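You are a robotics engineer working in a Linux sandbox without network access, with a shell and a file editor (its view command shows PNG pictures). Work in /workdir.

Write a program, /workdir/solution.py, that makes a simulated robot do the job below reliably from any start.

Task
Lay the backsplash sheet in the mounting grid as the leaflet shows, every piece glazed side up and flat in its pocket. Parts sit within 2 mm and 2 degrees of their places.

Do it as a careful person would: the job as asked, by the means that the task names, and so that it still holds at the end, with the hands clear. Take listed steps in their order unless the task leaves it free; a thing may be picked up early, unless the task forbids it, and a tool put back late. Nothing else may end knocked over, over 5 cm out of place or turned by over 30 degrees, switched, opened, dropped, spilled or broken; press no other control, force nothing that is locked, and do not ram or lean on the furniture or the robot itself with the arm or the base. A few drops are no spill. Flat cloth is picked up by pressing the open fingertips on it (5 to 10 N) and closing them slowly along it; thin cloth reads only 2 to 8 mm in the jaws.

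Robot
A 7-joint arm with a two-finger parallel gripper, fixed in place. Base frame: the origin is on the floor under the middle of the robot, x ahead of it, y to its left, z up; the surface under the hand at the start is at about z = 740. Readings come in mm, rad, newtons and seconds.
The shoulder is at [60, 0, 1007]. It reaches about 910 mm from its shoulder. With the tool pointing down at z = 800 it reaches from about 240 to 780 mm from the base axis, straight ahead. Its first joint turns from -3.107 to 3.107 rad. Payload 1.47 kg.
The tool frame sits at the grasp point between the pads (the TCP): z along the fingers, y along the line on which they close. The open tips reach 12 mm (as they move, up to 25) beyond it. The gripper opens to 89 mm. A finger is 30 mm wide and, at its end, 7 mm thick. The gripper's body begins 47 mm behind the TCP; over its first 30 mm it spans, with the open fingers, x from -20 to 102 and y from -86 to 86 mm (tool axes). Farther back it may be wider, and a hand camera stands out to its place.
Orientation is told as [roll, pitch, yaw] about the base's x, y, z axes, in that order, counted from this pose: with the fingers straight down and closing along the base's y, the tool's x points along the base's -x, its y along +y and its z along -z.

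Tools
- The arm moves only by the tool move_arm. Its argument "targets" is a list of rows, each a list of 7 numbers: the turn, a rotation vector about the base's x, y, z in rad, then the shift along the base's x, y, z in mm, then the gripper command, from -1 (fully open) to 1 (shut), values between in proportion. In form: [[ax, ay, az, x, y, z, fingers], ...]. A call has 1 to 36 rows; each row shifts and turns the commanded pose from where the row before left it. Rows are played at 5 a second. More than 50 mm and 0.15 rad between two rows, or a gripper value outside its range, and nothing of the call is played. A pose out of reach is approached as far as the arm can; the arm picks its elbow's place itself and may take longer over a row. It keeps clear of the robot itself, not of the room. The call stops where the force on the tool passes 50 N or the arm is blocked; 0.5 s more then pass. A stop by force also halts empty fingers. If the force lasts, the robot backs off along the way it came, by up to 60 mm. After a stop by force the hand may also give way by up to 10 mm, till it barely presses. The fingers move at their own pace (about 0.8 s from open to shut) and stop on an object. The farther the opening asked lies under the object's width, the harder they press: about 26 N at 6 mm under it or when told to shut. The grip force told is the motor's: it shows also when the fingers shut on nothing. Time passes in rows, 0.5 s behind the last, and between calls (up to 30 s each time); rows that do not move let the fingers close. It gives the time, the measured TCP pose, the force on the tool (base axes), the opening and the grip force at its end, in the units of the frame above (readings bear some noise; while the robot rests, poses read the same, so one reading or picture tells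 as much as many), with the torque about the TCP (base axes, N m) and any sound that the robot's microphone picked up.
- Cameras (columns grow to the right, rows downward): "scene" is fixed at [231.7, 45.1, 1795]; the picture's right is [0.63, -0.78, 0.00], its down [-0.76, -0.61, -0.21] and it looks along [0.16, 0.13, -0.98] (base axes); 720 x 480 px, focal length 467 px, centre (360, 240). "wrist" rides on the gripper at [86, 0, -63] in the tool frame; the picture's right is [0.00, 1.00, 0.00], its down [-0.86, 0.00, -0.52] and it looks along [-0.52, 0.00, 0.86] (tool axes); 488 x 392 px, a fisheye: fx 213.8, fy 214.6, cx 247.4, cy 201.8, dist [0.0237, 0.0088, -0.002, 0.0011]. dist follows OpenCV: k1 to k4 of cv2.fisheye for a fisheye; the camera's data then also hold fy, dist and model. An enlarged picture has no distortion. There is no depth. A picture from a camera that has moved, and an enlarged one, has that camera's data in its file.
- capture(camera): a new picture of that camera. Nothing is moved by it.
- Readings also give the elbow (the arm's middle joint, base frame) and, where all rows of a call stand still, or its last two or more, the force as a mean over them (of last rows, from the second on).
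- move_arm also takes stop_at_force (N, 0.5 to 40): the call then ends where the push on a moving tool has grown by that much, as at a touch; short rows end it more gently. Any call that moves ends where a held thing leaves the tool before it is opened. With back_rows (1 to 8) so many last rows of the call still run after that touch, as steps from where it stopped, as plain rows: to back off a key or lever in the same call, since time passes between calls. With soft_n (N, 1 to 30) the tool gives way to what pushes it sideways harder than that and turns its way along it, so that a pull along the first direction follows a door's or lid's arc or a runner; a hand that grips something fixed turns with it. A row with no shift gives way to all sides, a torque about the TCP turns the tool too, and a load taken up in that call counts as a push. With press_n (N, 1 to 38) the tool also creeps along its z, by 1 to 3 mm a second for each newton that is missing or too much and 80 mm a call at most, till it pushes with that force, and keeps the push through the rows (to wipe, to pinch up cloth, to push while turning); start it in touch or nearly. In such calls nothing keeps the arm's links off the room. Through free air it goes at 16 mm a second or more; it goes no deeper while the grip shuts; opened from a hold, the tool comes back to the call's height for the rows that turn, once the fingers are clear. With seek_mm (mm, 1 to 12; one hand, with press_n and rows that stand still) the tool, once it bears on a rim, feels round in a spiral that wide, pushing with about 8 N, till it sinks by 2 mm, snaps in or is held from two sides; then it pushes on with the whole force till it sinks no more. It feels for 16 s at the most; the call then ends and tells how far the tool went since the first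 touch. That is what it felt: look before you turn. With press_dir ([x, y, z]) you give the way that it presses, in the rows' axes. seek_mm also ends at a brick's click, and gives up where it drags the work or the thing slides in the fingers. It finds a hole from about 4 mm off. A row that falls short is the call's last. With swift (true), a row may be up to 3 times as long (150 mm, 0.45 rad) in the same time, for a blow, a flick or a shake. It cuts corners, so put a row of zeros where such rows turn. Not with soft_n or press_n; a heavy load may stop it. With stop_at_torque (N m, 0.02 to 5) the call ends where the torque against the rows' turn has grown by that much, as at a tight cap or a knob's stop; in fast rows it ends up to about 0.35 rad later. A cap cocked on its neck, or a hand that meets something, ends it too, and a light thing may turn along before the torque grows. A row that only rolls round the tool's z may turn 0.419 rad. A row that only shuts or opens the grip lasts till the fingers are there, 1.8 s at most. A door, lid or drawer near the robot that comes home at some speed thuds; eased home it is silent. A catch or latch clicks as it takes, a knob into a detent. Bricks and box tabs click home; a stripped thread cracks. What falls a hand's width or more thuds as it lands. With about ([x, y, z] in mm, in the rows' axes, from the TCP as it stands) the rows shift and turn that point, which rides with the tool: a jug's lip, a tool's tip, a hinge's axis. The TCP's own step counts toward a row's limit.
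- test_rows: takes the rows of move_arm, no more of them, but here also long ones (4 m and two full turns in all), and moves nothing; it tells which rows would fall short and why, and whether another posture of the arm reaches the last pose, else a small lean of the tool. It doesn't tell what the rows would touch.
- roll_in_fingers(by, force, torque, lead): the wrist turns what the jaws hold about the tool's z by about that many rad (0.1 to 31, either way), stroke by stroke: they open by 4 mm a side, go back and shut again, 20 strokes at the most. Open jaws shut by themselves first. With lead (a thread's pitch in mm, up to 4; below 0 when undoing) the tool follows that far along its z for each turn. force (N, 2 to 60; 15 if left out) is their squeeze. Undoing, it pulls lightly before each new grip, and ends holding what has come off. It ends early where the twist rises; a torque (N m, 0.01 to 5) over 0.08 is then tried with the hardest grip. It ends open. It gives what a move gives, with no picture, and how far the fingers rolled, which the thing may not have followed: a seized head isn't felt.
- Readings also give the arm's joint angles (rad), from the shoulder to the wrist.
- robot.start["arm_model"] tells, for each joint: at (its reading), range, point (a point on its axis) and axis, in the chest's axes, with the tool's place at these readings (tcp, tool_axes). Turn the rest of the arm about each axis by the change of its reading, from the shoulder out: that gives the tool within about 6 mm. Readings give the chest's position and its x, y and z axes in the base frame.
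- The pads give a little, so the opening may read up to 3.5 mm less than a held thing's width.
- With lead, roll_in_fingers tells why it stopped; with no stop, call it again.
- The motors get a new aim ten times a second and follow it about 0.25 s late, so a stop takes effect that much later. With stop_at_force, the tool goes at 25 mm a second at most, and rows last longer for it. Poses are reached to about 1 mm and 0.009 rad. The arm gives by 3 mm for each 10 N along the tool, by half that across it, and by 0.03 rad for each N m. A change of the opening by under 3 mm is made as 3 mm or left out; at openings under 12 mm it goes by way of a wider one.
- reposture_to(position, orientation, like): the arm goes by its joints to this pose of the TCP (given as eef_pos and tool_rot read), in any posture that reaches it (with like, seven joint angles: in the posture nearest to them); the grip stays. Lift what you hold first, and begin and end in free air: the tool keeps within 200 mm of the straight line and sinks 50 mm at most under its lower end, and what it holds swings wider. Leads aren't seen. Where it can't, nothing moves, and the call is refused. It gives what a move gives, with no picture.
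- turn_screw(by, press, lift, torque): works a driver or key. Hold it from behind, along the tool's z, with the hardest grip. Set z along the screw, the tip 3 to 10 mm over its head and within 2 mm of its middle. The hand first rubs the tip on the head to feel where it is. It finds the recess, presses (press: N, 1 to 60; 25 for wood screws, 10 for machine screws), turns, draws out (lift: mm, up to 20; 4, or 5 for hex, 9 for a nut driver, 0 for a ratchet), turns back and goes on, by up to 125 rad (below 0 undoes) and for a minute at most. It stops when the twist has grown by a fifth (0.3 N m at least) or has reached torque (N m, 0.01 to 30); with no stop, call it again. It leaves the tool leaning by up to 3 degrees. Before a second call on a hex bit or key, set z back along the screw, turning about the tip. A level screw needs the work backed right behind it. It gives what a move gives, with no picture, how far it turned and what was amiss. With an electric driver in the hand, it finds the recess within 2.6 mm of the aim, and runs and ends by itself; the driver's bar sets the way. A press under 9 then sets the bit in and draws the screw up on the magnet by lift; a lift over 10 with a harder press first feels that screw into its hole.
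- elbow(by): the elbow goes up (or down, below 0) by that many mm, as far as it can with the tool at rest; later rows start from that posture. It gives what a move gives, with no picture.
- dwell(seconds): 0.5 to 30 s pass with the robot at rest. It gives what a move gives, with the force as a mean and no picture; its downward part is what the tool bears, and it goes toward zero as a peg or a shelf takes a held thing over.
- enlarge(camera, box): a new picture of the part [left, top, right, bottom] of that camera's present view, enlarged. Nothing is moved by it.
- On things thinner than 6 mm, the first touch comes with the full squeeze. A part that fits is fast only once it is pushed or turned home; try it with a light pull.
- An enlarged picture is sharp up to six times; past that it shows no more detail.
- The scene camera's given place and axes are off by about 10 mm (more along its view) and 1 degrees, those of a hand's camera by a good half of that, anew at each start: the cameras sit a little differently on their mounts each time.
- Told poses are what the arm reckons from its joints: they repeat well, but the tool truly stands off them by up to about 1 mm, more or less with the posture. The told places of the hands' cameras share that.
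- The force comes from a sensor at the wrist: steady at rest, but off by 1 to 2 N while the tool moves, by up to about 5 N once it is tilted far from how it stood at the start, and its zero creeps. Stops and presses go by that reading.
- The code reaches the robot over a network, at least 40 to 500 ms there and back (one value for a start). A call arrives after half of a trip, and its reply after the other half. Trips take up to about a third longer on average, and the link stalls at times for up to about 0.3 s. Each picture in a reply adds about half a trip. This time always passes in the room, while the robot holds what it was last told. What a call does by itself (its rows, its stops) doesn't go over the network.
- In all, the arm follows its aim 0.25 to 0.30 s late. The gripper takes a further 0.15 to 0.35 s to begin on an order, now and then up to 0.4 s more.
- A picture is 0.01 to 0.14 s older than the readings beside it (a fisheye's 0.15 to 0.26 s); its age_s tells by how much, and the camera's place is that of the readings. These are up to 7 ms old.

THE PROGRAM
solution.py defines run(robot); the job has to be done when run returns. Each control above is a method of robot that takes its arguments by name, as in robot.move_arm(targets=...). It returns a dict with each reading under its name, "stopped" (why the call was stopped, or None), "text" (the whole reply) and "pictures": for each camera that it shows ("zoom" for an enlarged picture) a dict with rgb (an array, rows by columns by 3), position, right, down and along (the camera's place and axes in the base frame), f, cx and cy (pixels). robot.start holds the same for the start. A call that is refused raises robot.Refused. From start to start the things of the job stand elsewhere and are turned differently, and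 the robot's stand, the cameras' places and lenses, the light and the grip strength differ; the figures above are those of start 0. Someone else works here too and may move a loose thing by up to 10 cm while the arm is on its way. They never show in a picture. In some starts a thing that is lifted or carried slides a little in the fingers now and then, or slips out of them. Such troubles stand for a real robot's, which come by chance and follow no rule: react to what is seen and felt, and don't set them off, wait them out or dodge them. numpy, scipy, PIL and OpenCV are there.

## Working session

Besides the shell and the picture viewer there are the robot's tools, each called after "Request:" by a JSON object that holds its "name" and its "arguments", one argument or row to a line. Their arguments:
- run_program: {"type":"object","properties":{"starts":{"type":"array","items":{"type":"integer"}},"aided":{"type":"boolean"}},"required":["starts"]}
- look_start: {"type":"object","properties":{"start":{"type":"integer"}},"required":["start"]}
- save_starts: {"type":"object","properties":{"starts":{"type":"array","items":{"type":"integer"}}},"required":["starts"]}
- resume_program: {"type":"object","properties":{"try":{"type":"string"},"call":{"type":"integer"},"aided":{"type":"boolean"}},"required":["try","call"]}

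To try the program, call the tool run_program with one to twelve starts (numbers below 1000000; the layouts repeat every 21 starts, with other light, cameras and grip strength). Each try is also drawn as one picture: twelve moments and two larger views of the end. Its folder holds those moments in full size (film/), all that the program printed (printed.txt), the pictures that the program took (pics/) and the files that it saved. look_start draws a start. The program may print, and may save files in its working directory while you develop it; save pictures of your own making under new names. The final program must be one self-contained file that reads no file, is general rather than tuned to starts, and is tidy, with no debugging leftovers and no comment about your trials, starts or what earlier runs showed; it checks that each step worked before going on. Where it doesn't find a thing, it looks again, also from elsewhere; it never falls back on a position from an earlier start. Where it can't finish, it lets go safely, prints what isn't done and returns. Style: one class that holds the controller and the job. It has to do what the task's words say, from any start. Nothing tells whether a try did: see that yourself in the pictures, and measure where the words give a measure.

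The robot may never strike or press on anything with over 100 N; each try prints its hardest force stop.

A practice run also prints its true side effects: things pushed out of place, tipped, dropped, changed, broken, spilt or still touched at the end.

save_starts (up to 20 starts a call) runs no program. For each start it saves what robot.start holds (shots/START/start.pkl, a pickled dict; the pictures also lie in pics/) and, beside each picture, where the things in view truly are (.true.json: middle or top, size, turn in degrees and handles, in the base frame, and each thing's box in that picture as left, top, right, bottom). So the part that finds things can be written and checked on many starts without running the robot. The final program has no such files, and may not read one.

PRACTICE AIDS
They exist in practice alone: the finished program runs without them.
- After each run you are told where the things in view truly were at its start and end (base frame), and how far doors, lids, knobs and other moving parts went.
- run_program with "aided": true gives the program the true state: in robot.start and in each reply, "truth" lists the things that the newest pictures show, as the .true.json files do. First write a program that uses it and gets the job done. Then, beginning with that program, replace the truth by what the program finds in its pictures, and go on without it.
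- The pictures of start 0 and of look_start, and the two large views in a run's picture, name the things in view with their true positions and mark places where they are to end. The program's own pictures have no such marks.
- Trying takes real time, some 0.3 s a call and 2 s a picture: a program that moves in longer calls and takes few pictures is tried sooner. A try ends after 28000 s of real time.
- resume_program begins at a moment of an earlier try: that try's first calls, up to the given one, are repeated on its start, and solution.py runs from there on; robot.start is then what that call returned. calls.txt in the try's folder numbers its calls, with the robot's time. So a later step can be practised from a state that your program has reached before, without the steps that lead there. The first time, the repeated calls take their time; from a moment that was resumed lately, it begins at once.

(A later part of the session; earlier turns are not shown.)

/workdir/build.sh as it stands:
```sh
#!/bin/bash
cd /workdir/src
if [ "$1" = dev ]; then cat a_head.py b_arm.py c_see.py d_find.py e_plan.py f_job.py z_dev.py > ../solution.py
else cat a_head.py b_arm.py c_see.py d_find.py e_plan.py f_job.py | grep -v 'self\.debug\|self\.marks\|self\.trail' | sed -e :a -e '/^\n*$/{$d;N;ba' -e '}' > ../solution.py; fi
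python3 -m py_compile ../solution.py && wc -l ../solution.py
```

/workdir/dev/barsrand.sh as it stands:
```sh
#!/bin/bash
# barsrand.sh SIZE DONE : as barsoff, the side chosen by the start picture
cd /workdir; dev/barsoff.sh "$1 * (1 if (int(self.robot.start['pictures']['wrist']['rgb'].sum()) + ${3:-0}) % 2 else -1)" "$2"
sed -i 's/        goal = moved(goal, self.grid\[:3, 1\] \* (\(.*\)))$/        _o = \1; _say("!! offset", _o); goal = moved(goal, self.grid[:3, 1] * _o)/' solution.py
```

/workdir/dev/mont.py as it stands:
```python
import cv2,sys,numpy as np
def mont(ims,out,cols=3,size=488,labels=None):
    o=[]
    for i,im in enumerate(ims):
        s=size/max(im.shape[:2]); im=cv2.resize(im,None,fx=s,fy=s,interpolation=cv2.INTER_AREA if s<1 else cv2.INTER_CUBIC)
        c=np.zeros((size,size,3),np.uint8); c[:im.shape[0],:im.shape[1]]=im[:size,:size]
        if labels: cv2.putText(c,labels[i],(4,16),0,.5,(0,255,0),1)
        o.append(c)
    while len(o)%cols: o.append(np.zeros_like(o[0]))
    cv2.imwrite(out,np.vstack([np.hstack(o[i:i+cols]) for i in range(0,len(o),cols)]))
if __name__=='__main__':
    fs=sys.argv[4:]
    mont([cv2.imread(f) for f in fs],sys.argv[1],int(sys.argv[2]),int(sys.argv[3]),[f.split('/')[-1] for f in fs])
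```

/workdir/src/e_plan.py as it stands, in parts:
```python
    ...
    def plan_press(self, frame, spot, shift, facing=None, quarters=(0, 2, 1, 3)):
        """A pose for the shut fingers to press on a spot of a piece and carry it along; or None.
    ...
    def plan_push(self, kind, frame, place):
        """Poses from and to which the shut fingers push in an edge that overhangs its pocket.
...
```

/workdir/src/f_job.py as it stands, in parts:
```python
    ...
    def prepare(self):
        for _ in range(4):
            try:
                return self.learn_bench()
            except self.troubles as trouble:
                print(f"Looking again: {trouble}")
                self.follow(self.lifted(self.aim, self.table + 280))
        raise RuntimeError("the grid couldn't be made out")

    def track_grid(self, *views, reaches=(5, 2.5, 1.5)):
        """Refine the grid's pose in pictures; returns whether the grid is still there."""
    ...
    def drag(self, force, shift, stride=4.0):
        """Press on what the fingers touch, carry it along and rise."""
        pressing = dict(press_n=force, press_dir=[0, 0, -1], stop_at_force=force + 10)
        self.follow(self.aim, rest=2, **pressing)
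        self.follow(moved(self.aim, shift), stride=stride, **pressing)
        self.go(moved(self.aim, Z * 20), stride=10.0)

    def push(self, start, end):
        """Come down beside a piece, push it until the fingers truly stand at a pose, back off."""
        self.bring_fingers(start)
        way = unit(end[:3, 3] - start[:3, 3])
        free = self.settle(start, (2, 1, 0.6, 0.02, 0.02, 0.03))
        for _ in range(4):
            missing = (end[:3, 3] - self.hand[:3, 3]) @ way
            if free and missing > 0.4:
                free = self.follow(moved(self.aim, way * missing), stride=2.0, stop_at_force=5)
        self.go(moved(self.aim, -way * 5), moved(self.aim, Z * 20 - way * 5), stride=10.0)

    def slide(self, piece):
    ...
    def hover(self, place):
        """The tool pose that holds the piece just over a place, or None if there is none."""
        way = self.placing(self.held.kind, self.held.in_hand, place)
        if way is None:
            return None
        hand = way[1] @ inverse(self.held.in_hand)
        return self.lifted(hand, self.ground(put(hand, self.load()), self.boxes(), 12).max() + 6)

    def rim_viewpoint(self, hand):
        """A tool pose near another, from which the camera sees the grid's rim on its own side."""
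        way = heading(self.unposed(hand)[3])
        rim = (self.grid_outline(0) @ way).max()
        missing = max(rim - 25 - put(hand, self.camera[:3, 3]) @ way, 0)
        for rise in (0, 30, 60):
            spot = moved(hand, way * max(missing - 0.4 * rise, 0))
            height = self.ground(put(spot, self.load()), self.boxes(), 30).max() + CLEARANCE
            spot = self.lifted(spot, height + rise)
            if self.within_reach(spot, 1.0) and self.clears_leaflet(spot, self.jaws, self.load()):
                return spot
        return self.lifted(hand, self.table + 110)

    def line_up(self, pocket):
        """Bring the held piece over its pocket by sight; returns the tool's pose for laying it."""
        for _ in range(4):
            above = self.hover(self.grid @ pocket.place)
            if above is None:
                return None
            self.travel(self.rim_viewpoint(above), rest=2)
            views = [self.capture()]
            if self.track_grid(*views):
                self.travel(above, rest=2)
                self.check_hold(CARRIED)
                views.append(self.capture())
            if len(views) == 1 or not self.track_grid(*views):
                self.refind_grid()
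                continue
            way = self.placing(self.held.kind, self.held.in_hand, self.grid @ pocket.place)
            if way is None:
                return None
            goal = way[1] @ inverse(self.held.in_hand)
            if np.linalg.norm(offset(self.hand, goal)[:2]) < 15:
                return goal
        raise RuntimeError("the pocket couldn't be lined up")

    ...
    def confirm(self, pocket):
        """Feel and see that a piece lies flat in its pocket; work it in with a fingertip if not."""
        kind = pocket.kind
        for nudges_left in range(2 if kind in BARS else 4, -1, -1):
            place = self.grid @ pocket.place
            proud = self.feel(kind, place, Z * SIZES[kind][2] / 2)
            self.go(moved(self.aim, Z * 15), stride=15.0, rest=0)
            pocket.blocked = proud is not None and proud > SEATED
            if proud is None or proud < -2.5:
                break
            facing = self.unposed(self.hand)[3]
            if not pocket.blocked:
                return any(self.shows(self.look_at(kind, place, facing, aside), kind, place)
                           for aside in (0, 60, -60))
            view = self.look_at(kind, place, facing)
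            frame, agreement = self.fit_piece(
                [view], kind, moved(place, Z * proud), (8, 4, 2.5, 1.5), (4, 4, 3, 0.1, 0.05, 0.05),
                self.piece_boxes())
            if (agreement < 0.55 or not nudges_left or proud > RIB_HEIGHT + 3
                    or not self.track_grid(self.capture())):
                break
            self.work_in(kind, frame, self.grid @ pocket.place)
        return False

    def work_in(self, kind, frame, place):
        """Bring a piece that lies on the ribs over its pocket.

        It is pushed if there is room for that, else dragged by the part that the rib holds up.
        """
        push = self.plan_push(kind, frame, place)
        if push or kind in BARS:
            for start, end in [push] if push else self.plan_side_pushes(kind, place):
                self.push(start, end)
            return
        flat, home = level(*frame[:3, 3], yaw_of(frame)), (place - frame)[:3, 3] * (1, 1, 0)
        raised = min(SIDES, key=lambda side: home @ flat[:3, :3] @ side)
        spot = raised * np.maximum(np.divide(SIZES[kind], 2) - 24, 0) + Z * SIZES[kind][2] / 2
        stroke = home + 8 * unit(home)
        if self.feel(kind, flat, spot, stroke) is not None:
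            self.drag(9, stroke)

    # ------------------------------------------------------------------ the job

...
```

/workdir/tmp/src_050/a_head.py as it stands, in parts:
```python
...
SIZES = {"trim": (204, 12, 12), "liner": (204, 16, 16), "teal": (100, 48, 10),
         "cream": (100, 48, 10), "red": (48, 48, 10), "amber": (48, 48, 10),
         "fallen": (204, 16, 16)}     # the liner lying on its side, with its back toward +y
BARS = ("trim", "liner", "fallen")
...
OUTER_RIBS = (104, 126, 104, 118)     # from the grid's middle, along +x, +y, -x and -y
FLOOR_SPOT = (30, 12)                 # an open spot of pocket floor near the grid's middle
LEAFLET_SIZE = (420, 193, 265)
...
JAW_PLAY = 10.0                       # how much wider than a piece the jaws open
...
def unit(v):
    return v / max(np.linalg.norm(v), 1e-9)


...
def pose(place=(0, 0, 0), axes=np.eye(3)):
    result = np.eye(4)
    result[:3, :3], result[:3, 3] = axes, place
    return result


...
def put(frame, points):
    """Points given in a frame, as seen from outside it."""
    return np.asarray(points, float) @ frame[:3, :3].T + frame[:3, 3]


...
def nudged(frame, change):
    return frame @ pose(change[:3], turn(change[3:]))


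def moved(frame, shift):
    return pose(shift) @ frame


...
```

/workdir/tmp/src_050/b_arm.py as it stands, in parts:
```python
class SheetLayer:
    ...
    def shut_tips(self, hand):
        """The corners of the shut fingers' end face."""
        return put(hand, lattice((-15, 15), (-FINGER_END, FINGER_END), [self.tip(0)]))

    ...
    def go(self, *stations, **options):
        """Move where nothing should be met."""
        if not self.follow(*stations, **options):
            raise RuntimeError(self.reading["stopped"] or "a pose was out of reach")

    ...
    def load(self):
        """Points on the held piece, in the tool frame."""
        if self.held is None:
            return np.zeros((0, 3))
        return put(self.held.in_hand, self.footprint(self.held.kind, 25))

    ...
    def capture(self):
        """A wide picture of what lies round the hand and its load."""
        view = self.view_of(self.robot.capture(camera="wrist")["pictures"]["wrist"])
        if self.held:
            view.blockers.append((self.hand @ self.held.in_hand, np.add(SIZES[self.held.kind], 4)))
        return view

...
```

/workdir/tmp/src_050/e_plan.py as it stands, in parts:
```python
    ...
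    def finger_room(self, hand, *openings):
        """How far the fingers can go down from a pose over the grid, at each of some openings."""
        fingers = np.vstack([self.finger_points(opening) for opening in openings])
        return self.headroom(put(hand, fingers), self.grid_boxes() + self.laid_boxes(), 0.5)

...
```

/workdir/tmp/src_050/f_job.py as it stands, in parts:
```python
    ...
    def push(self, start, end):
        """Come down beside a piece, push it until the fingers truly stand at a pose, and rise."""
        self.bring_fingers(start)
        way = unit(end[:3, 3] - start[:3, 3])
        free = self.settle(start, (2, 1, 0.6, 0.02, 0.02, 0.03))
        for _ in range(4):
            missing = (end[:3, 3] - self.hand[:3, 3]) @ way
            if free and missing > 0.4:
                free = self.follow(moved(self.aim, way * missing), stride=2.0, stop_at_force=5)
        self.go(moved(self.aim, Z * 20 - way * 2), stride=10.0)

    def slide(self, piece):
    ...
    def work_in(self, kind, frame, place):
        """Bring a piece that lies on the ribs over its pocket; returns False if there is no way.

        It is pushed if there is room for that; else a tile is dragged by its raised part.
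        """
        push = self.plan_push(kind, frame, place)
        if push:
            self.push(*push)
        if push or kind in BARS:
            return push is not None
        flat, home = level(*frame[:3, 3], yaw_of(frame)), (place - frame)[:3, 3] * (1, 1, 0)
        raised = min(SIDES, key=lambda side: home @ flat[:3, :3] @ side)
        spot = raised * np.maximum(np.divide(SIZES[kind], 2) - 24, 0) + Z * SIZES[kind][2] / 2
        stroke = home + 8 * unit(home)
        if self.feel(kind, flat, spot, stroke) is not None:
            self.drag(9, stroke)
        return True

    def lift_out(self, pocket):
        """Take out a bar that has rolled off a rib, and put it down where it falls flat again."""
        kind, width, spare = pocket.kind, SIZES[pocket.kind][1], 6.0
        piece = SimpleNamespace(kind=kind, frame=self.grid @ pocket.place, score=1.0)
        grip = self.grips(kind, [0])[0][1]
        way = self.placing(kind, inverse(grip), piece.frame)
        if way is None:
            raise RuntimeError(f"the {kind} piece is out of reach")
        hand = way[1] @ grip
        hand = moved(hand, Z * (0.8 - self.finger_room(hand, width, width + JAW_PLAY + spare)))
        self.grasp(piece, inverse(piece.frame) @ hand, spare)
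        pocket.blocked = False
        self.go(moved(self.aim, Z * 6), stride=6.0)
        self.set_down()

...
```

```bash
cd /workdir; ./build.sh > /dev/null; cat > dev/bars.sh <<'E'
#!/bin/bash
for d in /workdir/runs/$1_*; do echo "== $(basename $d)"; grep -E '^ +(feel|push|set_down|roll_over|fill|drag|lift_out)|offset|Looking' $d/dev.txt | uniq | awk '{ if ($1=="push") printf "p "; else if ($1=="feel") printf "f%s ", $2; else if ($1=="fill") printf "%s %s\n", $2, $3; else if ($2=="offset") printf "[%s] ", $3; else if ($2=="Looking") printf "!(%s %s) ", $5,$6; else printf "%s ", $1 }'; done
E
chmod +x dev/bars.sh; dev/bars.sh 051
```

```text
== 051_start1
[3.00] f4.10 !(trim piece) f3.80 p p f4.30 p p f4.30 !(trim piece) !(in row) f3.90 !(trim piece) f3.80 !(trim piece) !(jaws missed) f4.50 !(trim piece) !(jaws missed) f0.40 ===== trim
[3.00] f4.50 p p f5.10 p p f5.00 !(liner piece) f3.20 p p f5.30 p p f5.20 !(liner piece) f3.40 p p f4.90 p p f5.20 !(liner piece) !(jaws missed) f5.97 drag !(liner piece) f5.87 drag set_down drag roll_over !(liner piece) set_down drag roll_over RAISED a
== 051_start2
[3.00] f3.80 p p f-0.20 ===== trim
[3.00] f3.90 p p f5.00 p p f5.10 !(liner piece) !(jaws missed) f6.01 drag f4.60 p p f0.00 ===== liner
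== 051_start20
[-3.00] f3.90 !(trim piece) !(in row) f3.40 p p f0.10 ===== trim
!(liner piece) [-3.00] f4.40 p p f-0.10 ===== liner
== 051_start5
[-3.00] f3.80 p f4.20 p p f0.00 ===== trim
!(liner piece) [-3.00] f4.20 p p f0.00 ===== liner
== 051_start79
!(pocket couldn't) set_down f-0.42 ===== trim
[3.00] f3.81 p p f4.26 p f4.32 !(liner piece) !(jaws missed) !(liner piece) f4.21 p p f4.25 p p f4.36 !(liner piece) f4.45 p p f4.46 p f4.21 !(liner piece) f4.21 p p f4.35 p p f4.25 !(liner piece) !(jaws missed) f3.02 p p f-0.14 ===== liner
== 051_start9
[3.00] f4.10 p f-0.20 ===== trim
[3.00] f4.00 p p f4.30 p p f4.20 !(liner piece) f4.71 drag !(liner piece) f4.30 p p f4.10 p p f3.80 !(liner piece) f5.00 p f4.20 p p f3.10 !(liner piece) !(jaws missed) f2.65 drag !(liner piece) f4.30 p p f4.00 p p f4.10 !(liner piece) f3.70 p p f4.00 p p f3.80 !(liner piece) f4.69 drag !(liner piece) RAISED a
```

```bash
cd /workdir; wc -l solution.py; grep -c "class Dev" solution.py; sed -n '1,/===== trim/p' runs/051_start79/dev.txt | sed -n '/learn_bench/,$p' | cut -c1-170 | head -50
```

```text
1683 solution.py
0
   learn_bench 740.44 #11
   locate trim [745.99 162.61 758.26] yaw45.0 tilt0.0 | free [747.41 164.1  754.76] yaw44.9 tilt3.3 0.98 752.40 0.95 #12
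   locate trim [745.87 162.69 758.26] yaw45.1 tilt0.0 | free [746.01 162.81 757.82] yaw45.1 tilt0.5 0.99 752.40 1.00 #14
   locate trim [745.89 162.71 758.21] yaw45.1 tilt0.0 | free [745.97 162.64 757.83] yaw45.1 tilt3.0 0.99 752.40 0.99 #15
   settle True  [ 1.33  0.23 -0.08 -0.29  0.23  0.08]
   check_hold [ 0.28 -0.03 -0.  ] 0.83 in hand [-1.06 -0.28 20.92] #16
   pick [ 0.    0.   20.92] pitch 0.00 open 11.80 21.00 [-1.06 -0.28 20.92] #16
   track_grid [ 0.02  0.   -0.   -0.   -0.    0.12] 0.00 #17
   spot_grid [487.24 446.86 752.44] yaw-45.0 tilt0.0 0.65 #18
   track_grid [-0.79  3.1  -0.    0.    0.   -0.33] 1.00 #18
   track_grid [-0.04 -0.   -0.   -0.   -0.    0.05] 0.00 #19
   spot_grid [487.27 446.79 752.44] yaw-45.0 tilt0.0 0.60 #20
   track_grid [-0.85  3.2  -0.    0.    0.   -0.28] 1.00 #20
   track_grid [-0.06 -0.   -0.   -0.   -0.    0.05] 0.00 #21
   spot_grid [487.29 447.11 752.44] yaw-45.0 tilt0.0 0.58 #22
   track_grid [-0.76  2.92 -0.    0.    0.   -0.29] 1.00 #22
   track_grid [ 0.02  0.   -0.   -0.   -0.    0.03] 0.00 #23
   spot_grid [487.13 450.46 752.44] yaw-45.0 tilt0.0 0.65 #24
   track_grid [ 1.42  0.54 -0.    0.    0.   -0.31] 1.00 #24
   insert RAISED the pocket couldn't be lined up [432.29 391.09 879.1 ] #24
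!! Looking again: the pocket couldn't be lined up
   set_down  #24
   track_grid [-0.11 -0.28 -0.    0.    0.   -0.03] 1.00 #27
   find_pieces trim* trim 0.82 0.16 liner 0.82 0.27 0.27 0.20 teal 0.90 0.85 0.16 0.12 cream 0.93 0.91 0.87 0.16 red 0.96 0.94 amber 0.95 0.78 #27
   locate trim [330.12 615.76 758.51] yaw106.4 tilt0.0 | free [329.13 620.59 752.95] yaw105.6 tilt7.2 0.98 752.40 0.94 740.40 0.75 #28
   locate trim [330.35 615.56 758.49] yaw106.2 tilt0.0 | free [330.3  615.7  758.76] yaw106.2 tilt0.6 1.00 752.40 1.00 #30
   locate trim [330.34 615.49 758.46] yaw106.2 tilt0.0 | free [330.29 615.46 758.88] yaw106.2 tilt0.9 0.99 752.40 0.96 #31
   settle True [0.69 0.47 0.72] [ 0.54 -0.42  0.38  0.17  0.17  0.11]
   check_hold [ 0.24 -0.03 -0.01] 0.98 in hand [-0.1  -0.44 20.87] #32
   pick [ 0.    0.   20.92] pitch 0.00 open 11.80 18.20 [-0.1  -0.36 20.87] #32
   track_grid [ 0.22 -0.74 -0.    0.   -0.   -0.15] 1.00 #33
   check_hold [-0.02 -0.03 -0.  ] 0.70 [ 0.25 -1.1  -0.03] 0.66 [ 0.03 -1.39 -0.86] 0.58 in hand [-0.12 -0.36 20.9 ] #34
   track_grid [-0.19 -0.08  0.    0.    0.    0.01] 1.00 #35
   settle True [-0.45  0.42  0.18] [-0.11 -0.27 -0.28  0.27  0.06 -0.16]
   insert [-0.11  0.35 -4.78  0.27  0.06 -0.16] False 4.89 try 0 #35
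   feel -0.42 #35
   confirm True 1.00 #36
   fill ===== trim t 201.70 [ 0.78 -0.02  0.02 -1.59] #36
```

```bash
cd /workdir; python3 dev/show.py 051_start79 2 560 17 33; grep -c "track_grid .* 0\.[0-5][0-9] #" runs/04[1]_*/dev.txt runs/05[01]_*/dev.txt | tr '\n' ' '
```

```text
runs/041_start55/dev.txt:0 runs/041_start58/dev.txt:0 runs/041_start64/dev.txt:0 runs/041_start65/dev.txt:0 runs/041_start66/dev.txt:0 runs/041_start67/dev.txt:0 runs/041_start68/dev.txt:0 runs/041_start69/dev.txt:0 runs/041_start70/dev.txt:0 runs/041_start71/dev.txt:0 runs/050_start1/dev.txt:0 runs/050_start2/dev.txt:0 runs/050_start20/dev.txt:0 runs/050_start5/dev.txt:0 runs/050_start66/dev.txt:0 runs/050_start7/dev.txt:0 runs/050_start79/dev.txt:0 runs/050_start9/dev.txt:0 runs/051_start1/dev.txt:0 runs/051_start2/dev.txt:0 runs/051_start20/dev.txt:0 runs/051_start5/dev.txt:0 runs/051_start79/dev.txt:4 runs/051_start9/dev.txt:0 
```

View /workdir/tmp/m.png

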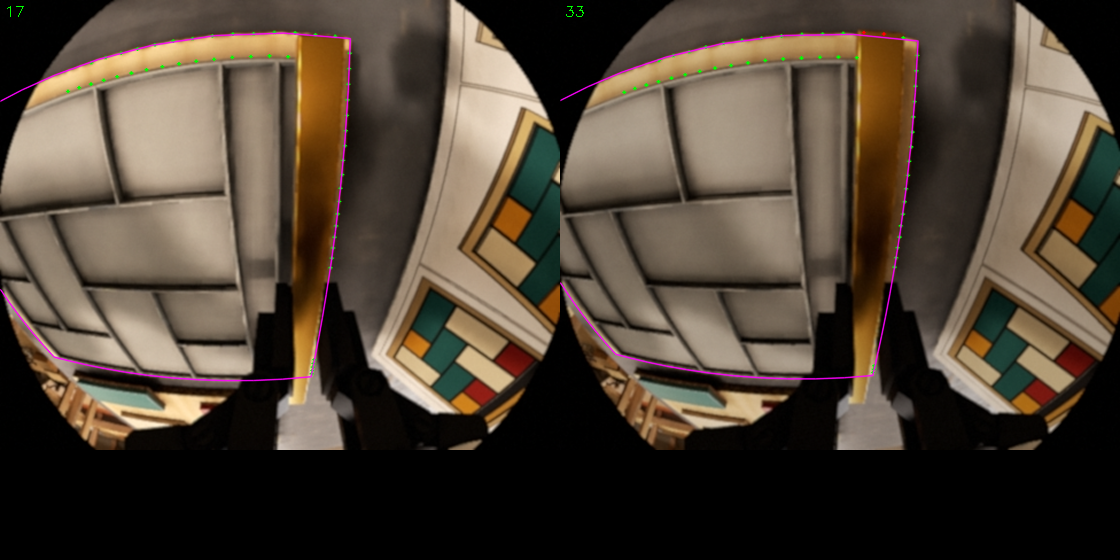

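```bash
cd /workdir; cp tmp/src_050/*.py src/; python3 - <<'E'
def sub(p,old,new):
    s=open('src/'+p).read(); assert s.count(old)==1,(p,old,s.count(old)); open('src/'+p,'w').write(s.replace(old,new))
sub('f_job.py','''        self.go(moved(self.aim, Z * 20 - way * 2), stride=10.0)
''','''        self.go(moved(self.aim, -way * 5), moved(self.aim, Z * 20 - way * 5), stride=10.0)
''')
sub('f_job.py','''until the fingers truly stand at a pose, and rise."""''','''until the fingers truly stand at a pose, back off."""''')
sub('f_job.py','''    def rim_viewpoint(self, hand):
        """A tool pose near another, from which the camera sees the grid's rim on its own side."""
''','''    def rim_viewpoint(self, hand, inset):
        """A tool pose near another, from which the camera sees the grid's rim past the load."""
        hand = moved(hand, inset * unit((self.grid - hand)[:3, 3] * (1, 1, 0)))
''')
sub('f_job.py','''        for _ in range(4):
            above = self.hover(self.grid @ pocket.place)''','''        for inset in (10, 20, 30, 40):
            above = self.hover(self.grid @ pocket.place)''')
sub('f_job.py','self.rim_viewpoint(above)','self.rim_viewpoint(above, inset)')
sub('f_job.py','''                    or not self.track_grid(self.capture())
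                    or not self.work_in(kind, frame, self.grid @ pocket.place)):
                break
        return False
''','''                    or not self.track_grid(self.capture())):
                break
            self.work_in(kind, frame, self.grid @ pocket.place)
        return False
''')
sub('f_job.py','''        """Bring a piece that lies on the ribs over its pocket; returns False if there is no way.

        It is pushed if there is room for that; else a tile is dragged by its raised part.
        """
        push = self.plan_push(kind, frame, place)
        if push:
            self.push(*push)
        if push or kind in BARS:
            return push is not None
''','''        """Bring a piece that lies on the ribs over its pocket.

        It is pushed if there is room for that; else a tile is dragged by its raised part.
        """
        pushes = [self.plan_push(kind, frame, place), kind == "liner" and self.plan_tuck(place)]
        for push in filter(None, pushes):
            self.push(*push)
        if any(pushes) or kind in BARS:
            return
''')
sub('f_job.py','''            self.drag(9, stroke)
        return True
''','''            self.drag(9, stroke)
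''')
sub('f_job.py','''        """Take out a bar that has rolled off a rib, and put it down where it falls flat again."""
        kind, width, spare = pocket.kind, SIZES[pocket.kind][1], 6.0
        piece = SimpleNamespace(kind=kind, frame=self.grid @ pocket.place, score=1.0)
''','''        """Take out a bar that has rolled off a rib, and put it down where it lies flat again.

        A liner that a push hasn't seated leans away from the trim, and the jaws lean with it.
        """
        kind, width, spare = pocket.kind, SIZES[pocket.kind][1], 5.0
        leaning = np.multiply(LINER_LEANING, kind == "liner")
        piece = SimpleNamespace(kind=kind, frame=nudged(self.grid @ pocket.place, leaning), score=1)
''')
sub('f_job.py','''        hand = moved(hand, Z * (0.8 - self.finger_room(hand, width, width + JAW_PLAY + spare)))
''','''        hand = hand @ pose(Z * (self.finger_room(hand, width, width + JAW_PLAY + spare) - 0.8))
''')
sub('a_head.py','''FLOOR_SPOT =''','''LINER_LEANING = (0, 0.8, 2.2, 0.27, 0, 0)       # off its place, with an edge on the trim's rib
FLOOR_SPOT =''')
s=open('src/e_plan.py').read()
s+='''    def plan_tuck(self, place):
        """Poses from and to which the shut fingers push in the liner's free side, low down."""
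        width, way = SIZES["liner"][1], -place[:3, 1]
        end = self.plan_press(place, -Y * (width / 2 + 15), 8 * way, quarters=(0, 2))
        if end is None:
            return None
        end = moved(end, way * ((put(place, -Y * width / 2) - self.shut_tips(end)) @ way).max())
        end = moved(end, Z * (1.2 - self.finger_room(end, 0)))
        return moved(end, 7 * way), moved(end, -0.5 * way)

'''
open('src/e_plan.py','w').write(s)
E
tail -32 src/e_plan.py; dev/barsrand.sh 3.0 "" 1
```

```text
                    return hand
        return None

    def plan_push(self, kind, frame, place):
        """Poses from and to which the shut fingers push in an edge that overhangs its pocket.

        They go a little too far, just over the height of the seated piece. Returns None if no such
        edge can be got at.
        """
        size, outline = np.array(SIZES[kind]), put(inverse(place), self.outline(kind, frame, 0))
        edges = [((outline @ out).max() - abs(size @ out) / 2, out)
                 for out in (SIDES[::2] if kind in BARS else SIDES)]
        for overhang, out in sorted(edges, key=lambda edge: -edge[0]):
            spot, way = (out + Z) * size / 2 + Z * 1.3, place[:3, :3] @ out
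            back = way * (overhang + 3)
            end = self.plan_press(place, spot, back, np.arctan2(way[1], way[0]), (1, 3))
            if overhang > 1.2 and end is not None:
                end = moved(end, way * ((put(place, spot) - self.shut_tips(end)) @ way).max())
                if self.finger_room(moved(end, back), 0) > 0.5:
                    return moved(end, back), moved(end, -2.5 * way)
        return None

    def plan_tuck(self, place):
        """Poses from and to which the shut fingers push in the liner's free side, low down."""
        width, way = SIZES["liner"][1], -place[:3, 1]
        end = self.plan_press(place, -Y * (width / 2 + 15), 8 * way, quarters=(0, 2))
        if end is None:
            return None
        end = moved(end, way * ((put(place, -Y * width / 2) - self.shut_tips(end)) @ way).max())
        end = moved(end, Z * (1.2 - self.finger_room(end, 0)))
        return moved(end, 7 * way), moved(end, -0.5 * way)

1795 ../solution.py
```

Request:
{"name": "run_program", "arguments": {
  "starts": [20,79,5,1,2,9],
  "aided": true
}}

```text
start 20: the program ran to its end; ended at 231 s after 145 calls; force stops 0; side effects: none; picture: runs/052_start20/film.png
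truly, at the start (base frame, mm): tile mounting grid middle [348.0, 436.0, 748.0], turned -45.0 degrees; herringbone tile middle [132.0, 476.0, 757.0], turned -154.0 degrees; herringbone tile middle [97.0, 555.0, 757.0], turned 48.0 degrees; herringbone tile middle [9.0, 625.0, 757.0], turned 161.0 degrees; herringbone tile middle [290.0, 635.0, 757.0], turned -148.0 degrees; herringbone tile middle [435.0, 261.0, 757.0], turned 45.0 degrees; herringbone tile middle [500.0, 212.0, 757.0], turned -123.0 degrees; accent tile middle [217.0, 714.0, 754.0], turned 143.0 degrees; accent tile middle [498.0, 353.0, 757.0], turned 141.0 degrees; accent tile middle [578.0, 299.0, 757.0], turned 170.0 degrees; accent tile middle [110.0, 750.0, 757.0], turned 68.0 degrees; pencil liner middle [571.0, 195.0, 760.0], turned 45.0 degrees; brass edge trim middle [654.0, 209.0, 758.0], turned 58.0 degrees; trim board middle [530.0, 236.0, 746.0], turned -45.0 degrees
truly, at the end (base frame, mm): tile mounting grid middle [347.0, 435.0, 748.0], turned -45.0 degrees; herringbone tile middle [132.0, 476.0, 757.0], turned -154.0 degrees; herringbone tile middle [97.0, 555.0, 757.0], turned 48.0 degrees; herringbone tile middle [9.0, 625.0, 757.0], turned 161.0 degrees; herringbone tile middle [290.0, 635.0, 757.0], turned -148.0 degrees; herringbone tile middle [435.0, 261.0, 757.0], turned 45.0 degrees; herringbone tile middle [500.0, 212.0, 757.0], turned -123.0 degrees; accent tile middle [217.0, 714.0, 754.0], turned 143.0 degrees; accent tile middle [498.0, 353.0, 757.0], turned 141.0 degrees; accent tile middle [578.0, 299.0, 757.0], turned 170.0 degrees; accent tile middle [110.0, 750.0, 757.0], turned 68.0 degrees; pencil liner middle [418.0, 506.0, 760.0], turned 135.0 degrees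; brass edge trim middle [431.0, 519.0, 758.0], turned 135.0 degrees; tile board middle [141.0, 604.0, 746.0], turned -42.0 degrees; trim board middle [530.0, 236.0, 746.0], turned -45.0 degrees; backsplash leaflet middle [626.0, 619.0, 873.0], turned -41.0 degrees
Stopped: bars only
Not laid: teal, teal, teal, cream, cream, cream, red, red, amber, amber

start 79: the program ran to its end; ended at 356 s after 182 calls; force stops 0; side effects: none; picture: runs/052_start79/film.png
truly, at the start (base frame, mm): tile mounting grid middle [488.0, 449.0, 748.0], turned -45.0 degrees; herringbone tile middle [276.0, 514.0, 757.0], turned 42.0 degrees; herringbone tile middle [245.0, 597.0, 757.0], turned -131.0 degrees; herringbone tile middle [106.0, 606.0, 755.0], turned -45.0 degrees; herringbone tile middle [414.0, 621.0, 757.0], turned 26.0 degrees; herringbone tile middle [556.0, 276.0, 757.0], turned 49.0 degrees; herringbone tile middle [633.0, 205.0, 757.0], turned 45.0 degrees; accent tile middle [175.0, 661.0, 757.0], turned 64.0 degrees; accent tile middle [660.0, 345.0, 757.0], turned 45.0 degrees; accent tile middle [716.0, 288.0, 757.0], turned 45.0 degrees; accent tile middle [269.0, 765.0, 757.0], turned 121.0 degrees; pencil liner middle [713.0, 195.0, 760.0], turned 45.0 degrees; brass edge trim middle [745.0, 163.0, 758.0], turned 45.0 degrees; trim board middle [672.0, 236.0, 746.0], turned -45.0 degrees
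truly, at the end (base frame, mm): tile mounting grid middle [488.0, 449.0, 748.0], turned -45.0 degrees; herringbone tile middle [276.0, 514.0, 757.0], turned 42.0 degrees; herringbone tile middle [245.0, 597.0, 757.0], turned -131.0 degrees; herringbone tile middle [106.0, 606.0, 755.0], turned -45.0 degrees; herringbone tile middle [414.0, 621.0, 757.0], turned 26.0 degrees; herringbone tile middle [556.0, 276.0, 757.0], turned 49.0 degrees; herringbone tile middle [633.0, 205.0, 757.0], turned 45.0 degrees; accent tile middle [175.0, 661.0, 757.0], turned 64.0 degrees; accent tile middle [660.0, 345.0, 757.0], turned 45.0 degrees; accent tile middle [716.0, 288.0, 757.0], turned 45.0 degrees; accent tile middle [269.0, 765.0, 757.0], turned 121.0 degrees; pencil liner middle [559.0, 520.0, 760.0], turned 135.0 degrees; brass edge trim middle [572.0, 533.0, 758.0], turned 135.0 degrees; backsplash leaflet middle [616.0, 728.0, 873.0], turned -45.0 degrees; trim board middle [672.0, 236.0, 746.0], turned -45.0 degrees; tile board middle [272.0, 618.0, 746.0], turned -48.0 degrees
Stopped: bars only
Not laid: teal, teal, teal, cream, cream, cream, red, red, amber, amber

start 5: the program ran to its end; ended at 264 s after 171 calls; force stops 0; side effects: none; picture: runs/052_start5/film.png
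truly, at the start (base frame, mm): tile mounting grid middle [385.0, 318.0, 748.0], turned -49.0 degrees; herringbone tile middle [208.0, 397.0, 757.0], turned 57.0 degrees; herringbone tile middle [137.0, 465.0, 757.0], turned 45.0 degrees; herringbone tile middle [18.0, 534.0, 755.0], turned -76.0 degrees; herringbone tile middle [287.0, 502.0, 757.0], turned 45.0 degrees; herringbone tile middle [484.0, 135.0, 757.0], turned 46.0 degrees; herringbone tile middle [541.0, 79.0, 757.0], turned 46.0 degrees; accent tile middle [211.0, 680.0, 754.0], turned -72.0 degrees; accent tile middle [598.0, 275.0, 755.0], turned -18.0 degrees; accent tile middle [667.0, 210.0, 755.0], turned 28.0 degrees; accent tile middle [247.0, 612.0, 757.0], turned 35.0 degrees; pencil liner middle [621.0, 71.0, 760.0], turned 46.0 degrees; brass edge trim middle [654.0, 39.0, 758.0], turned 46.0 degrees; tile board middle [184.0, 512.0, 746.0], turned -45.0 degrees
truly, at the end (base frame, mm): tile mounting grid middle [385.0, 318.0, 748.0], turned -49.0 degrees; herringbone tile middle [208.0, 397.0, 757.0], turned 57.0 degrees; herringbone tile middle [137.0, 465.0, 757.0], turned 45.0 degrees; herringbone tile middle [18.0, 534.0, 755.0], turned -76.0 degrees; herringbone tile middle [287.0, 502.0, 757.0], turned 45.0 degrees; herringbone tile middle [484.0, 135.0, 757.0], turned 46.0 degrees; herringbone tile middle [541.0, 79.0, 757.0], turned 46.0 degrees; accent tile middle [211.0, 680.0, 754.0], turned -72.0 degrees; accent tile middle [598.0, 275.0, 755.0], turned -18.0 degrees; accent tile middle [667.0, 210.0, 755.0], turned 28.0 degrees; accent tile middle [247.0, 612.0, 757.0], turned 35.0 degrees; pencil liner middle [460.0, 385.0, 760.0], turned 131.0 degrees; brass edge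 trim middle [473.0, 396.0, 758.0], turned 131.0 degrees; tile board middle [184.0, 512.0, 746.0], turned -45.0 degrees; trim board middle [579.0, 111.0, 746.0], turned -44.0 degrees; backsplash leaflet middle [603.0, 585.0, 873.0], turned -41.0 degrees
Looking again: the trim piece isn't where it was seen
Stopped: bars only
Not laid: teal, teal, teal, cream, cream, cream, red, red, amber, amber

start 1: the program ran to its end; ended at 340 s after 197 calls; force stops 0; side effects: none; picture: runs/052_start1/film.png
truly, at the start (base frame, mm): tile mounting grid middle [424.0, 409.0, 748.0], turned -42.0 degrees; herringbone tile middle [222.0, 529.0, 757.0], turned 48.0 degrees; herringbone tile middle [163.0, 583.0, 757.0], turned 48.0 degrees; herringbone tile middle [46.0, 634.0, 757.0], turned -46.0 degrees; herringbone tile middle [344.0, 679.0, 757.0], turned 61.0 degrees; herringbone tile middle [509.0, 232.0, 757.0], turned 42.0 degrees; herringbone tile middle [563.0, 172.0, 757.0], turned 42.0 degrees; accent tile middle [283.0, 749.0, 753.0], turned -20.0 degrees; accent tile middle [637.0, 350.0, 757.0], turned -101.0 degrees; accent tile middle [662.0, 267.0, 757.0], turned -133.0 degrees; accent tile middle [201.0, 707.0, 757.0], turned 17.0 degrees; pencil liner middle [642.0, 159.0, 760.0], turned 42.0 degrees; brass edge trim middle [641.0, 98.0, 758.0], turned -134.0 degrees; trim board middle [603.0, 202.0, 746.0], turned -48.0 degrees
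truly, at the end (base frame, mm): tile mounting grid middle [425.0, 409.0, 748.0], turned -42.0 degrees; herringbone tile middle [222.0, 529.0, 757.0], turned 48.0 degrees; herringbone tile middle [163.0, 583.0, 757.0], turned 48.0 degrees; herringbone tile middle [46.0, 634.0, 757.0], turned -46.0 degrees; herringbone tile middle [344.0, 679.0, 757.0], turned 61.0 degrees; herringbone tile middle [509.0, 232.0, 757.0], turned 42.0 degrees; herringbone tile middle [563.0, 172.0, 757.0], turned 42.0 degrees; accent tile middle [283.0, 749.0, 753.0], turned -20.0 degrees; accent tile middle [637.0, 350.0, 757.0], turned -101.0 degrees; accent tile middle [662.0, 267.0, 757.0], turned -133.0 degrees; accent tile middle [201.0, 707.0, 757.0], turned 17.0 degrees; pencil liner middle [492.0, 483.0, 760.0], turned 138.0 degrees; brass edge trim middle [503.0, 497.0, 758.0], turned -42.0 degrees; backsplash leaflet middle [648.0, 670.0, 873.0], turned -41.0 degrees; trim board middle [603.0, 202.0, 746.0], turned -48.0 degrees; tile board middle [207.0, 632.0, 746.0], turned -42.0 degrees
Stopped: bars only
Not laid: teal, teal, teal, cream, cream, cream, red, red, amber, amber

start 2: the program ran to its end; ended at 285 s after 187 calls; force stops 0; side effects: none; picture: runs/052_start2/film.png
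truly, at the start (base frame, mm): tile mounting grid middle [418.0, 436.0, 748.0], turned -45.0 degrees; herringbone tile middle [219.0, 512.0, 757.0], turned 128.0 degrees; herringbone tile middle [161.0, 611.0, 757.0], turned 47.0 degrees; herringbone tile middle [61.0, 640.0, 755.0], turned 18.0 degrees; herringbone tile middle [334.0, 599.0, 757.0], turned 68.0 degrees; herringbone tile middle [505.0, 261.0, 757.0], turned 45.0 degrees; herringbone tile middle [562.0, 205.0, 757.0], turned 45.0 degrees; accent tile middle [270.0, 659.0, 757.0], turned 44.0 degrees; accent tile middle [620.0, 404.0, 755.0], turned 159.0 degrees; accent tile middle [645.0, 288.0, 757.0], turned 45.0 degrees; accent tile middle [257.0, 750.0, 757.0], turned -57.0 degrees; pencil liner middle [642.0, 195.0, 760.0], turned 45.0 degrees; brass edge trim middle [675.0, 163.0, 758.0], turned 45.0 degrees; trim board middle [601.0, 236.0, 746.0], turned -45.0 degrees
truly, at the end (base frame, mm): tile mounting grid middle [418.0, 436.0, 748.0], turned -45.0 degrees; herringbone tile middle [219.0, 512.0, 757.0], turned 128.0 degrees; herringbone tile middle [161.0, 611.0, 757.0], turned 47.0 degrees; herringbone tile middle [61.0, 640.0, 755.0], turned 18.0 degrees; herringbone tile middle [334.0, 599.0, 757.0], turned 68.0 degrees; herringbone tile middle [505.0, 261.0, 757.0], turned 45.0 degrees; herringbone tile middle [562.0, 205.0, 757.0], turned 45.0 degrees; accent tile middle [270.0, 659.0, 757.0], turned 44.0 degrees; accent tile middle [620.0, 404.0, 755.0], turned 159.0 degrees; accent tile middle [645.0, 288.0, 757.0], turned 45.0 degrees; accent tile middle [257.0, 750.0, 757.0], turned -57.0 degrees; pencil liner middle [490.0, 507.0, 760.0], turned 135.0 degrees; brass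 edge trim middle [502.0, 520.0, 758.0], turned 135.0 degrees; backsplash leaflet middle [661.0, 649.0, 873.0], turned -45.0 degrees; trim board middle [601.0, 236.0, 746.0], turned -45.0 degrees; tile board middle [221.0, 611.0, 746.0], turned -46.0 degrees
Stopped: bars only
Not laid: teal, teal, teal, cream, cream, cream, red, red, amber, amber

start 9: the program ran to its end; ended at 280 s after 180 calls; force stops 0; side effects: none; picture: runs/052_start9/film.png
truly, at the start (base frame, mm): tile mounting grid middle [348.0, 435.0, 748.0], turned -45.0 degrees; herringbone tile middle [-1.0, 655.0, 757.0], turned -161.0 degrees; herringbone tile middle [66.0, 581.0, 757.0], turned 43.0 degrees; herringbone tile middle [147.0, 809.0, 752.0], turned -14.0 degrees; herringbone tile middle [223.0, 708.0, 754.0], turned -66.0 degrees; herringbone tile middle [411.0, 245.0, 757.0], turned 46.0 degrees; herringbone tile middle [468.0, 190.0, 757.0], turned 46.0 degrees; accent tile middle [137.0, 652.0, 757.0], turned -70.0 degrees; accent tile middle [493.0, 330.0, 757.0], turned 46.0 degrees; accent tile middle [567.0, 293.0, 757.0], turned 177.0 degrees; accent tile middle [199.0, 599.0, 757.0], turned 57.0 degrees; pencil liner middle [548.0, 182.0, 760.0], turned 46.0 degrees; brass edge trim middle [581.0, 150.0, 758.0], turned 46.0 degrees; trim board middle [507.0, 222.0, 746.0], turned -44.0 degrees
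truly, at the end (base frame, mm): tile mounting grid middle [348.0, 435.0, 748.0], turned -45.0 degrees; herringbone tile middle [-1.0, 655.0, 757.0], turned -161.0 degrees; herringbone tile middle [66.0, 581.0, 757.0], turned 43.0 degrees; herringbone tile middle [147.0, 809.0, 752.0], turned -14.0 degrees; herringbone tile middle [223.0, 708.0, 754.0], turned -66.0 degrees; herringbone tile middle [409.0, 243.0, 757.0], turned 46.0 degrees; herringbone tile middle [468.0, 190.0, 757.0], turned 46.0 degrees; accent tile middle [137.0, 652.0, 757.0], turned -70.0 degrees; accent tile middle [494.0, 329.0, 757.0], turned 47.0 degrees; accent tile middle [567.0, 293.0, 757.0], turned 177.0 degrees; accent tile middle [199.0, 599.0, 757.0], turned 57.0 degrees; pencil liner middle [418.0, 506.0, 760.0], turned 135.0 degrees; brass edge trim middle [431.0, 519.0, 758.0], turned 135.0 degrees; backsplash leaflet middle [523.0, 634.0, 873.0], turned -46.0 degrees; trim board middle [507.0, 222.0, 746.0], turned -44.0 degrees; tile board middle [115.0, 625.0, 746.0], turned -47.0 degrees
Stopped: bars only
Not laid: teal, teal, teal, cream, cream, cream, red, red, amber, amber
```

```bash
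cd /workdir; ./build.sh > /dev/null; dev/bars.sh 052; grep -h "grasp" runs/052_*/dev.txt | awk '{print $3}' | tr '\n' ' '
```

```text
== 052_start1
[3.00] f4.50 p f4.50 set_down lift_out f0.20 ===== trim
[3.00] f3.90 p f5.10 set_down lift_out f0.00 ===== liner
== 052_start2
[3.00] f4.20 f4.10 set_down lift_out f0.20 ===== trim
[3.00] f4.20 p f5.30 set_down lift_out f0.20 ===== liner
== 052_start20
[-3.00] f4.00 p f4.10 set_down lift_out f-0.20 ===== trim
[-3.00] f3.50 p f-0.30 ===== liner
== 052_start5
!(trim piece) [-3.00] f3.90 p f4.10 set_down lift_out f0.10 ===== trim
[-3.00] f4.20 p p f-0.10 ===== liner
== 052_start79
[3.00] f3.80 p f3.40 set_down lift_out f-0.20 ===== trim
[3.00] f3.81 p f4.35 set_down lift_out f-0.19 ===== liner
== 052_start9
[3.00] f4.30 f4.40 set_down lift_out f0.10 ===== trim
[3.00] f4.20 p f3.90 set_down lift_out f0.00 ===== liner
11.80 13.70 11.80 15.90 16.60 15.90 12.20 12.50 12.20 16.00 16.70 16.00 12.00 12.30 12.00 15.90 12.00 13.60 12.00 16.00 11.80 13.70 11.80 15.90 16.60 15.90 11.90 13.60 11.90 16.10 16.80 16.10 
```

```bash
cd /workdir; cp -r src tmp/src_052; sed -n '/insert RAISED/,$p' runs/050_start66/dev.txt | grep -E "find_pieces|locate" | sed 's/ teal .* #/ #/' | cut -c1-150; python3 dev/show.py 050_start66 3 430 54r 55r 56r 57 61 65
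```

```text
   find_pieces trim* liner 0.31 0.18 0.18 0.15 #56
   locate RAISED the liner piece isn't where it was seen [516.92  34.97 768.85] yaw163.5 tilt2.7 0.71 752.00 0.46 752.04 0.46 764.00 0.45 757.00 0.75 
   find_pieces trim* liner 0.33 0.33 0.32 0.28 #60
   locate RAISED the liner piece isn't where it was seen [524.28  33.19 756.49] yaw164.2 tilt11.6 0.82 752.00 0.46 752.04 0.46 764.00 0.46 757.00 0.45
   find_pieces trim* liner 0.26 0.19 0.18 0.15 #64
   locate RAISED the liner piece isn't where it was seen [328.81 233.17 748.13] yaw90.0 tilt0.1 0.25 740.00 0.25 #65
   find_pieces trim* liner 0.24 0.23 0.19 0.16 #68
   locate liner [526.38  51.77 770.9 ] yaw163.8 tilt6.2 | free [526.38  51.77 770.9 ] yaw163.8 tilt6.5 0.71 740.00 0.42 752.00 0.42 752.04 0.42 757.00
   locate RAISED the liner piece isn't where it was seen [534.12  50.01 775.33] yaw163.7 tilt4.7 0.31 740.00 0.00 752.00 0.00 752.04 0.00 757.00 0.32 
   find_pieces trim* liner 0.37 0.34 0.27 0.20 #74
   locate RAISED the liner piece isn't where it was seen [477.58  70.05 766.8 ] yaw160.6 tilt0.4 0.51 752.04 0.33 757.00 0.53 #75
   find_pieces trim* liner 0.16 0.15 0.14 0.14 #78
   locate RAISED the liner piece isn't where it was seen [574.96  20.99 756.26] yaw165.5 tilt29.5 0.59 740.00 0.41 752.00 0.33 752.04 0.32 757.00 0.56
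   find_pieces trim* liner 0.25 0.22 0.19 0.18 #82
   locate RAISED the liner piece isn't where it was seen [533.49  31.29 758.77] yaw162.3 tilt12.8 0.51 740.00 0.55 752.00 0.44 752.04 0.44 757.00 0.44
   find_pieces trim* liner 0.19 0.19 0.19 0.18 #86
   locate RAISED the liner piece isn't where it was seen [ 329.91 -139.72  748.02] yaw90.1 tilt0.1 0.25 740.00 0.25 #87
   find_pieces trim* liner 0.19 0.16 0.14 0.14 #90
   locate RAISED the liner piece isn't where it was seen [528.33 417.26 755.74] yaw-0.9 tilt26.2 0.42 752.00 0.49 740.00 0.50 #91
```

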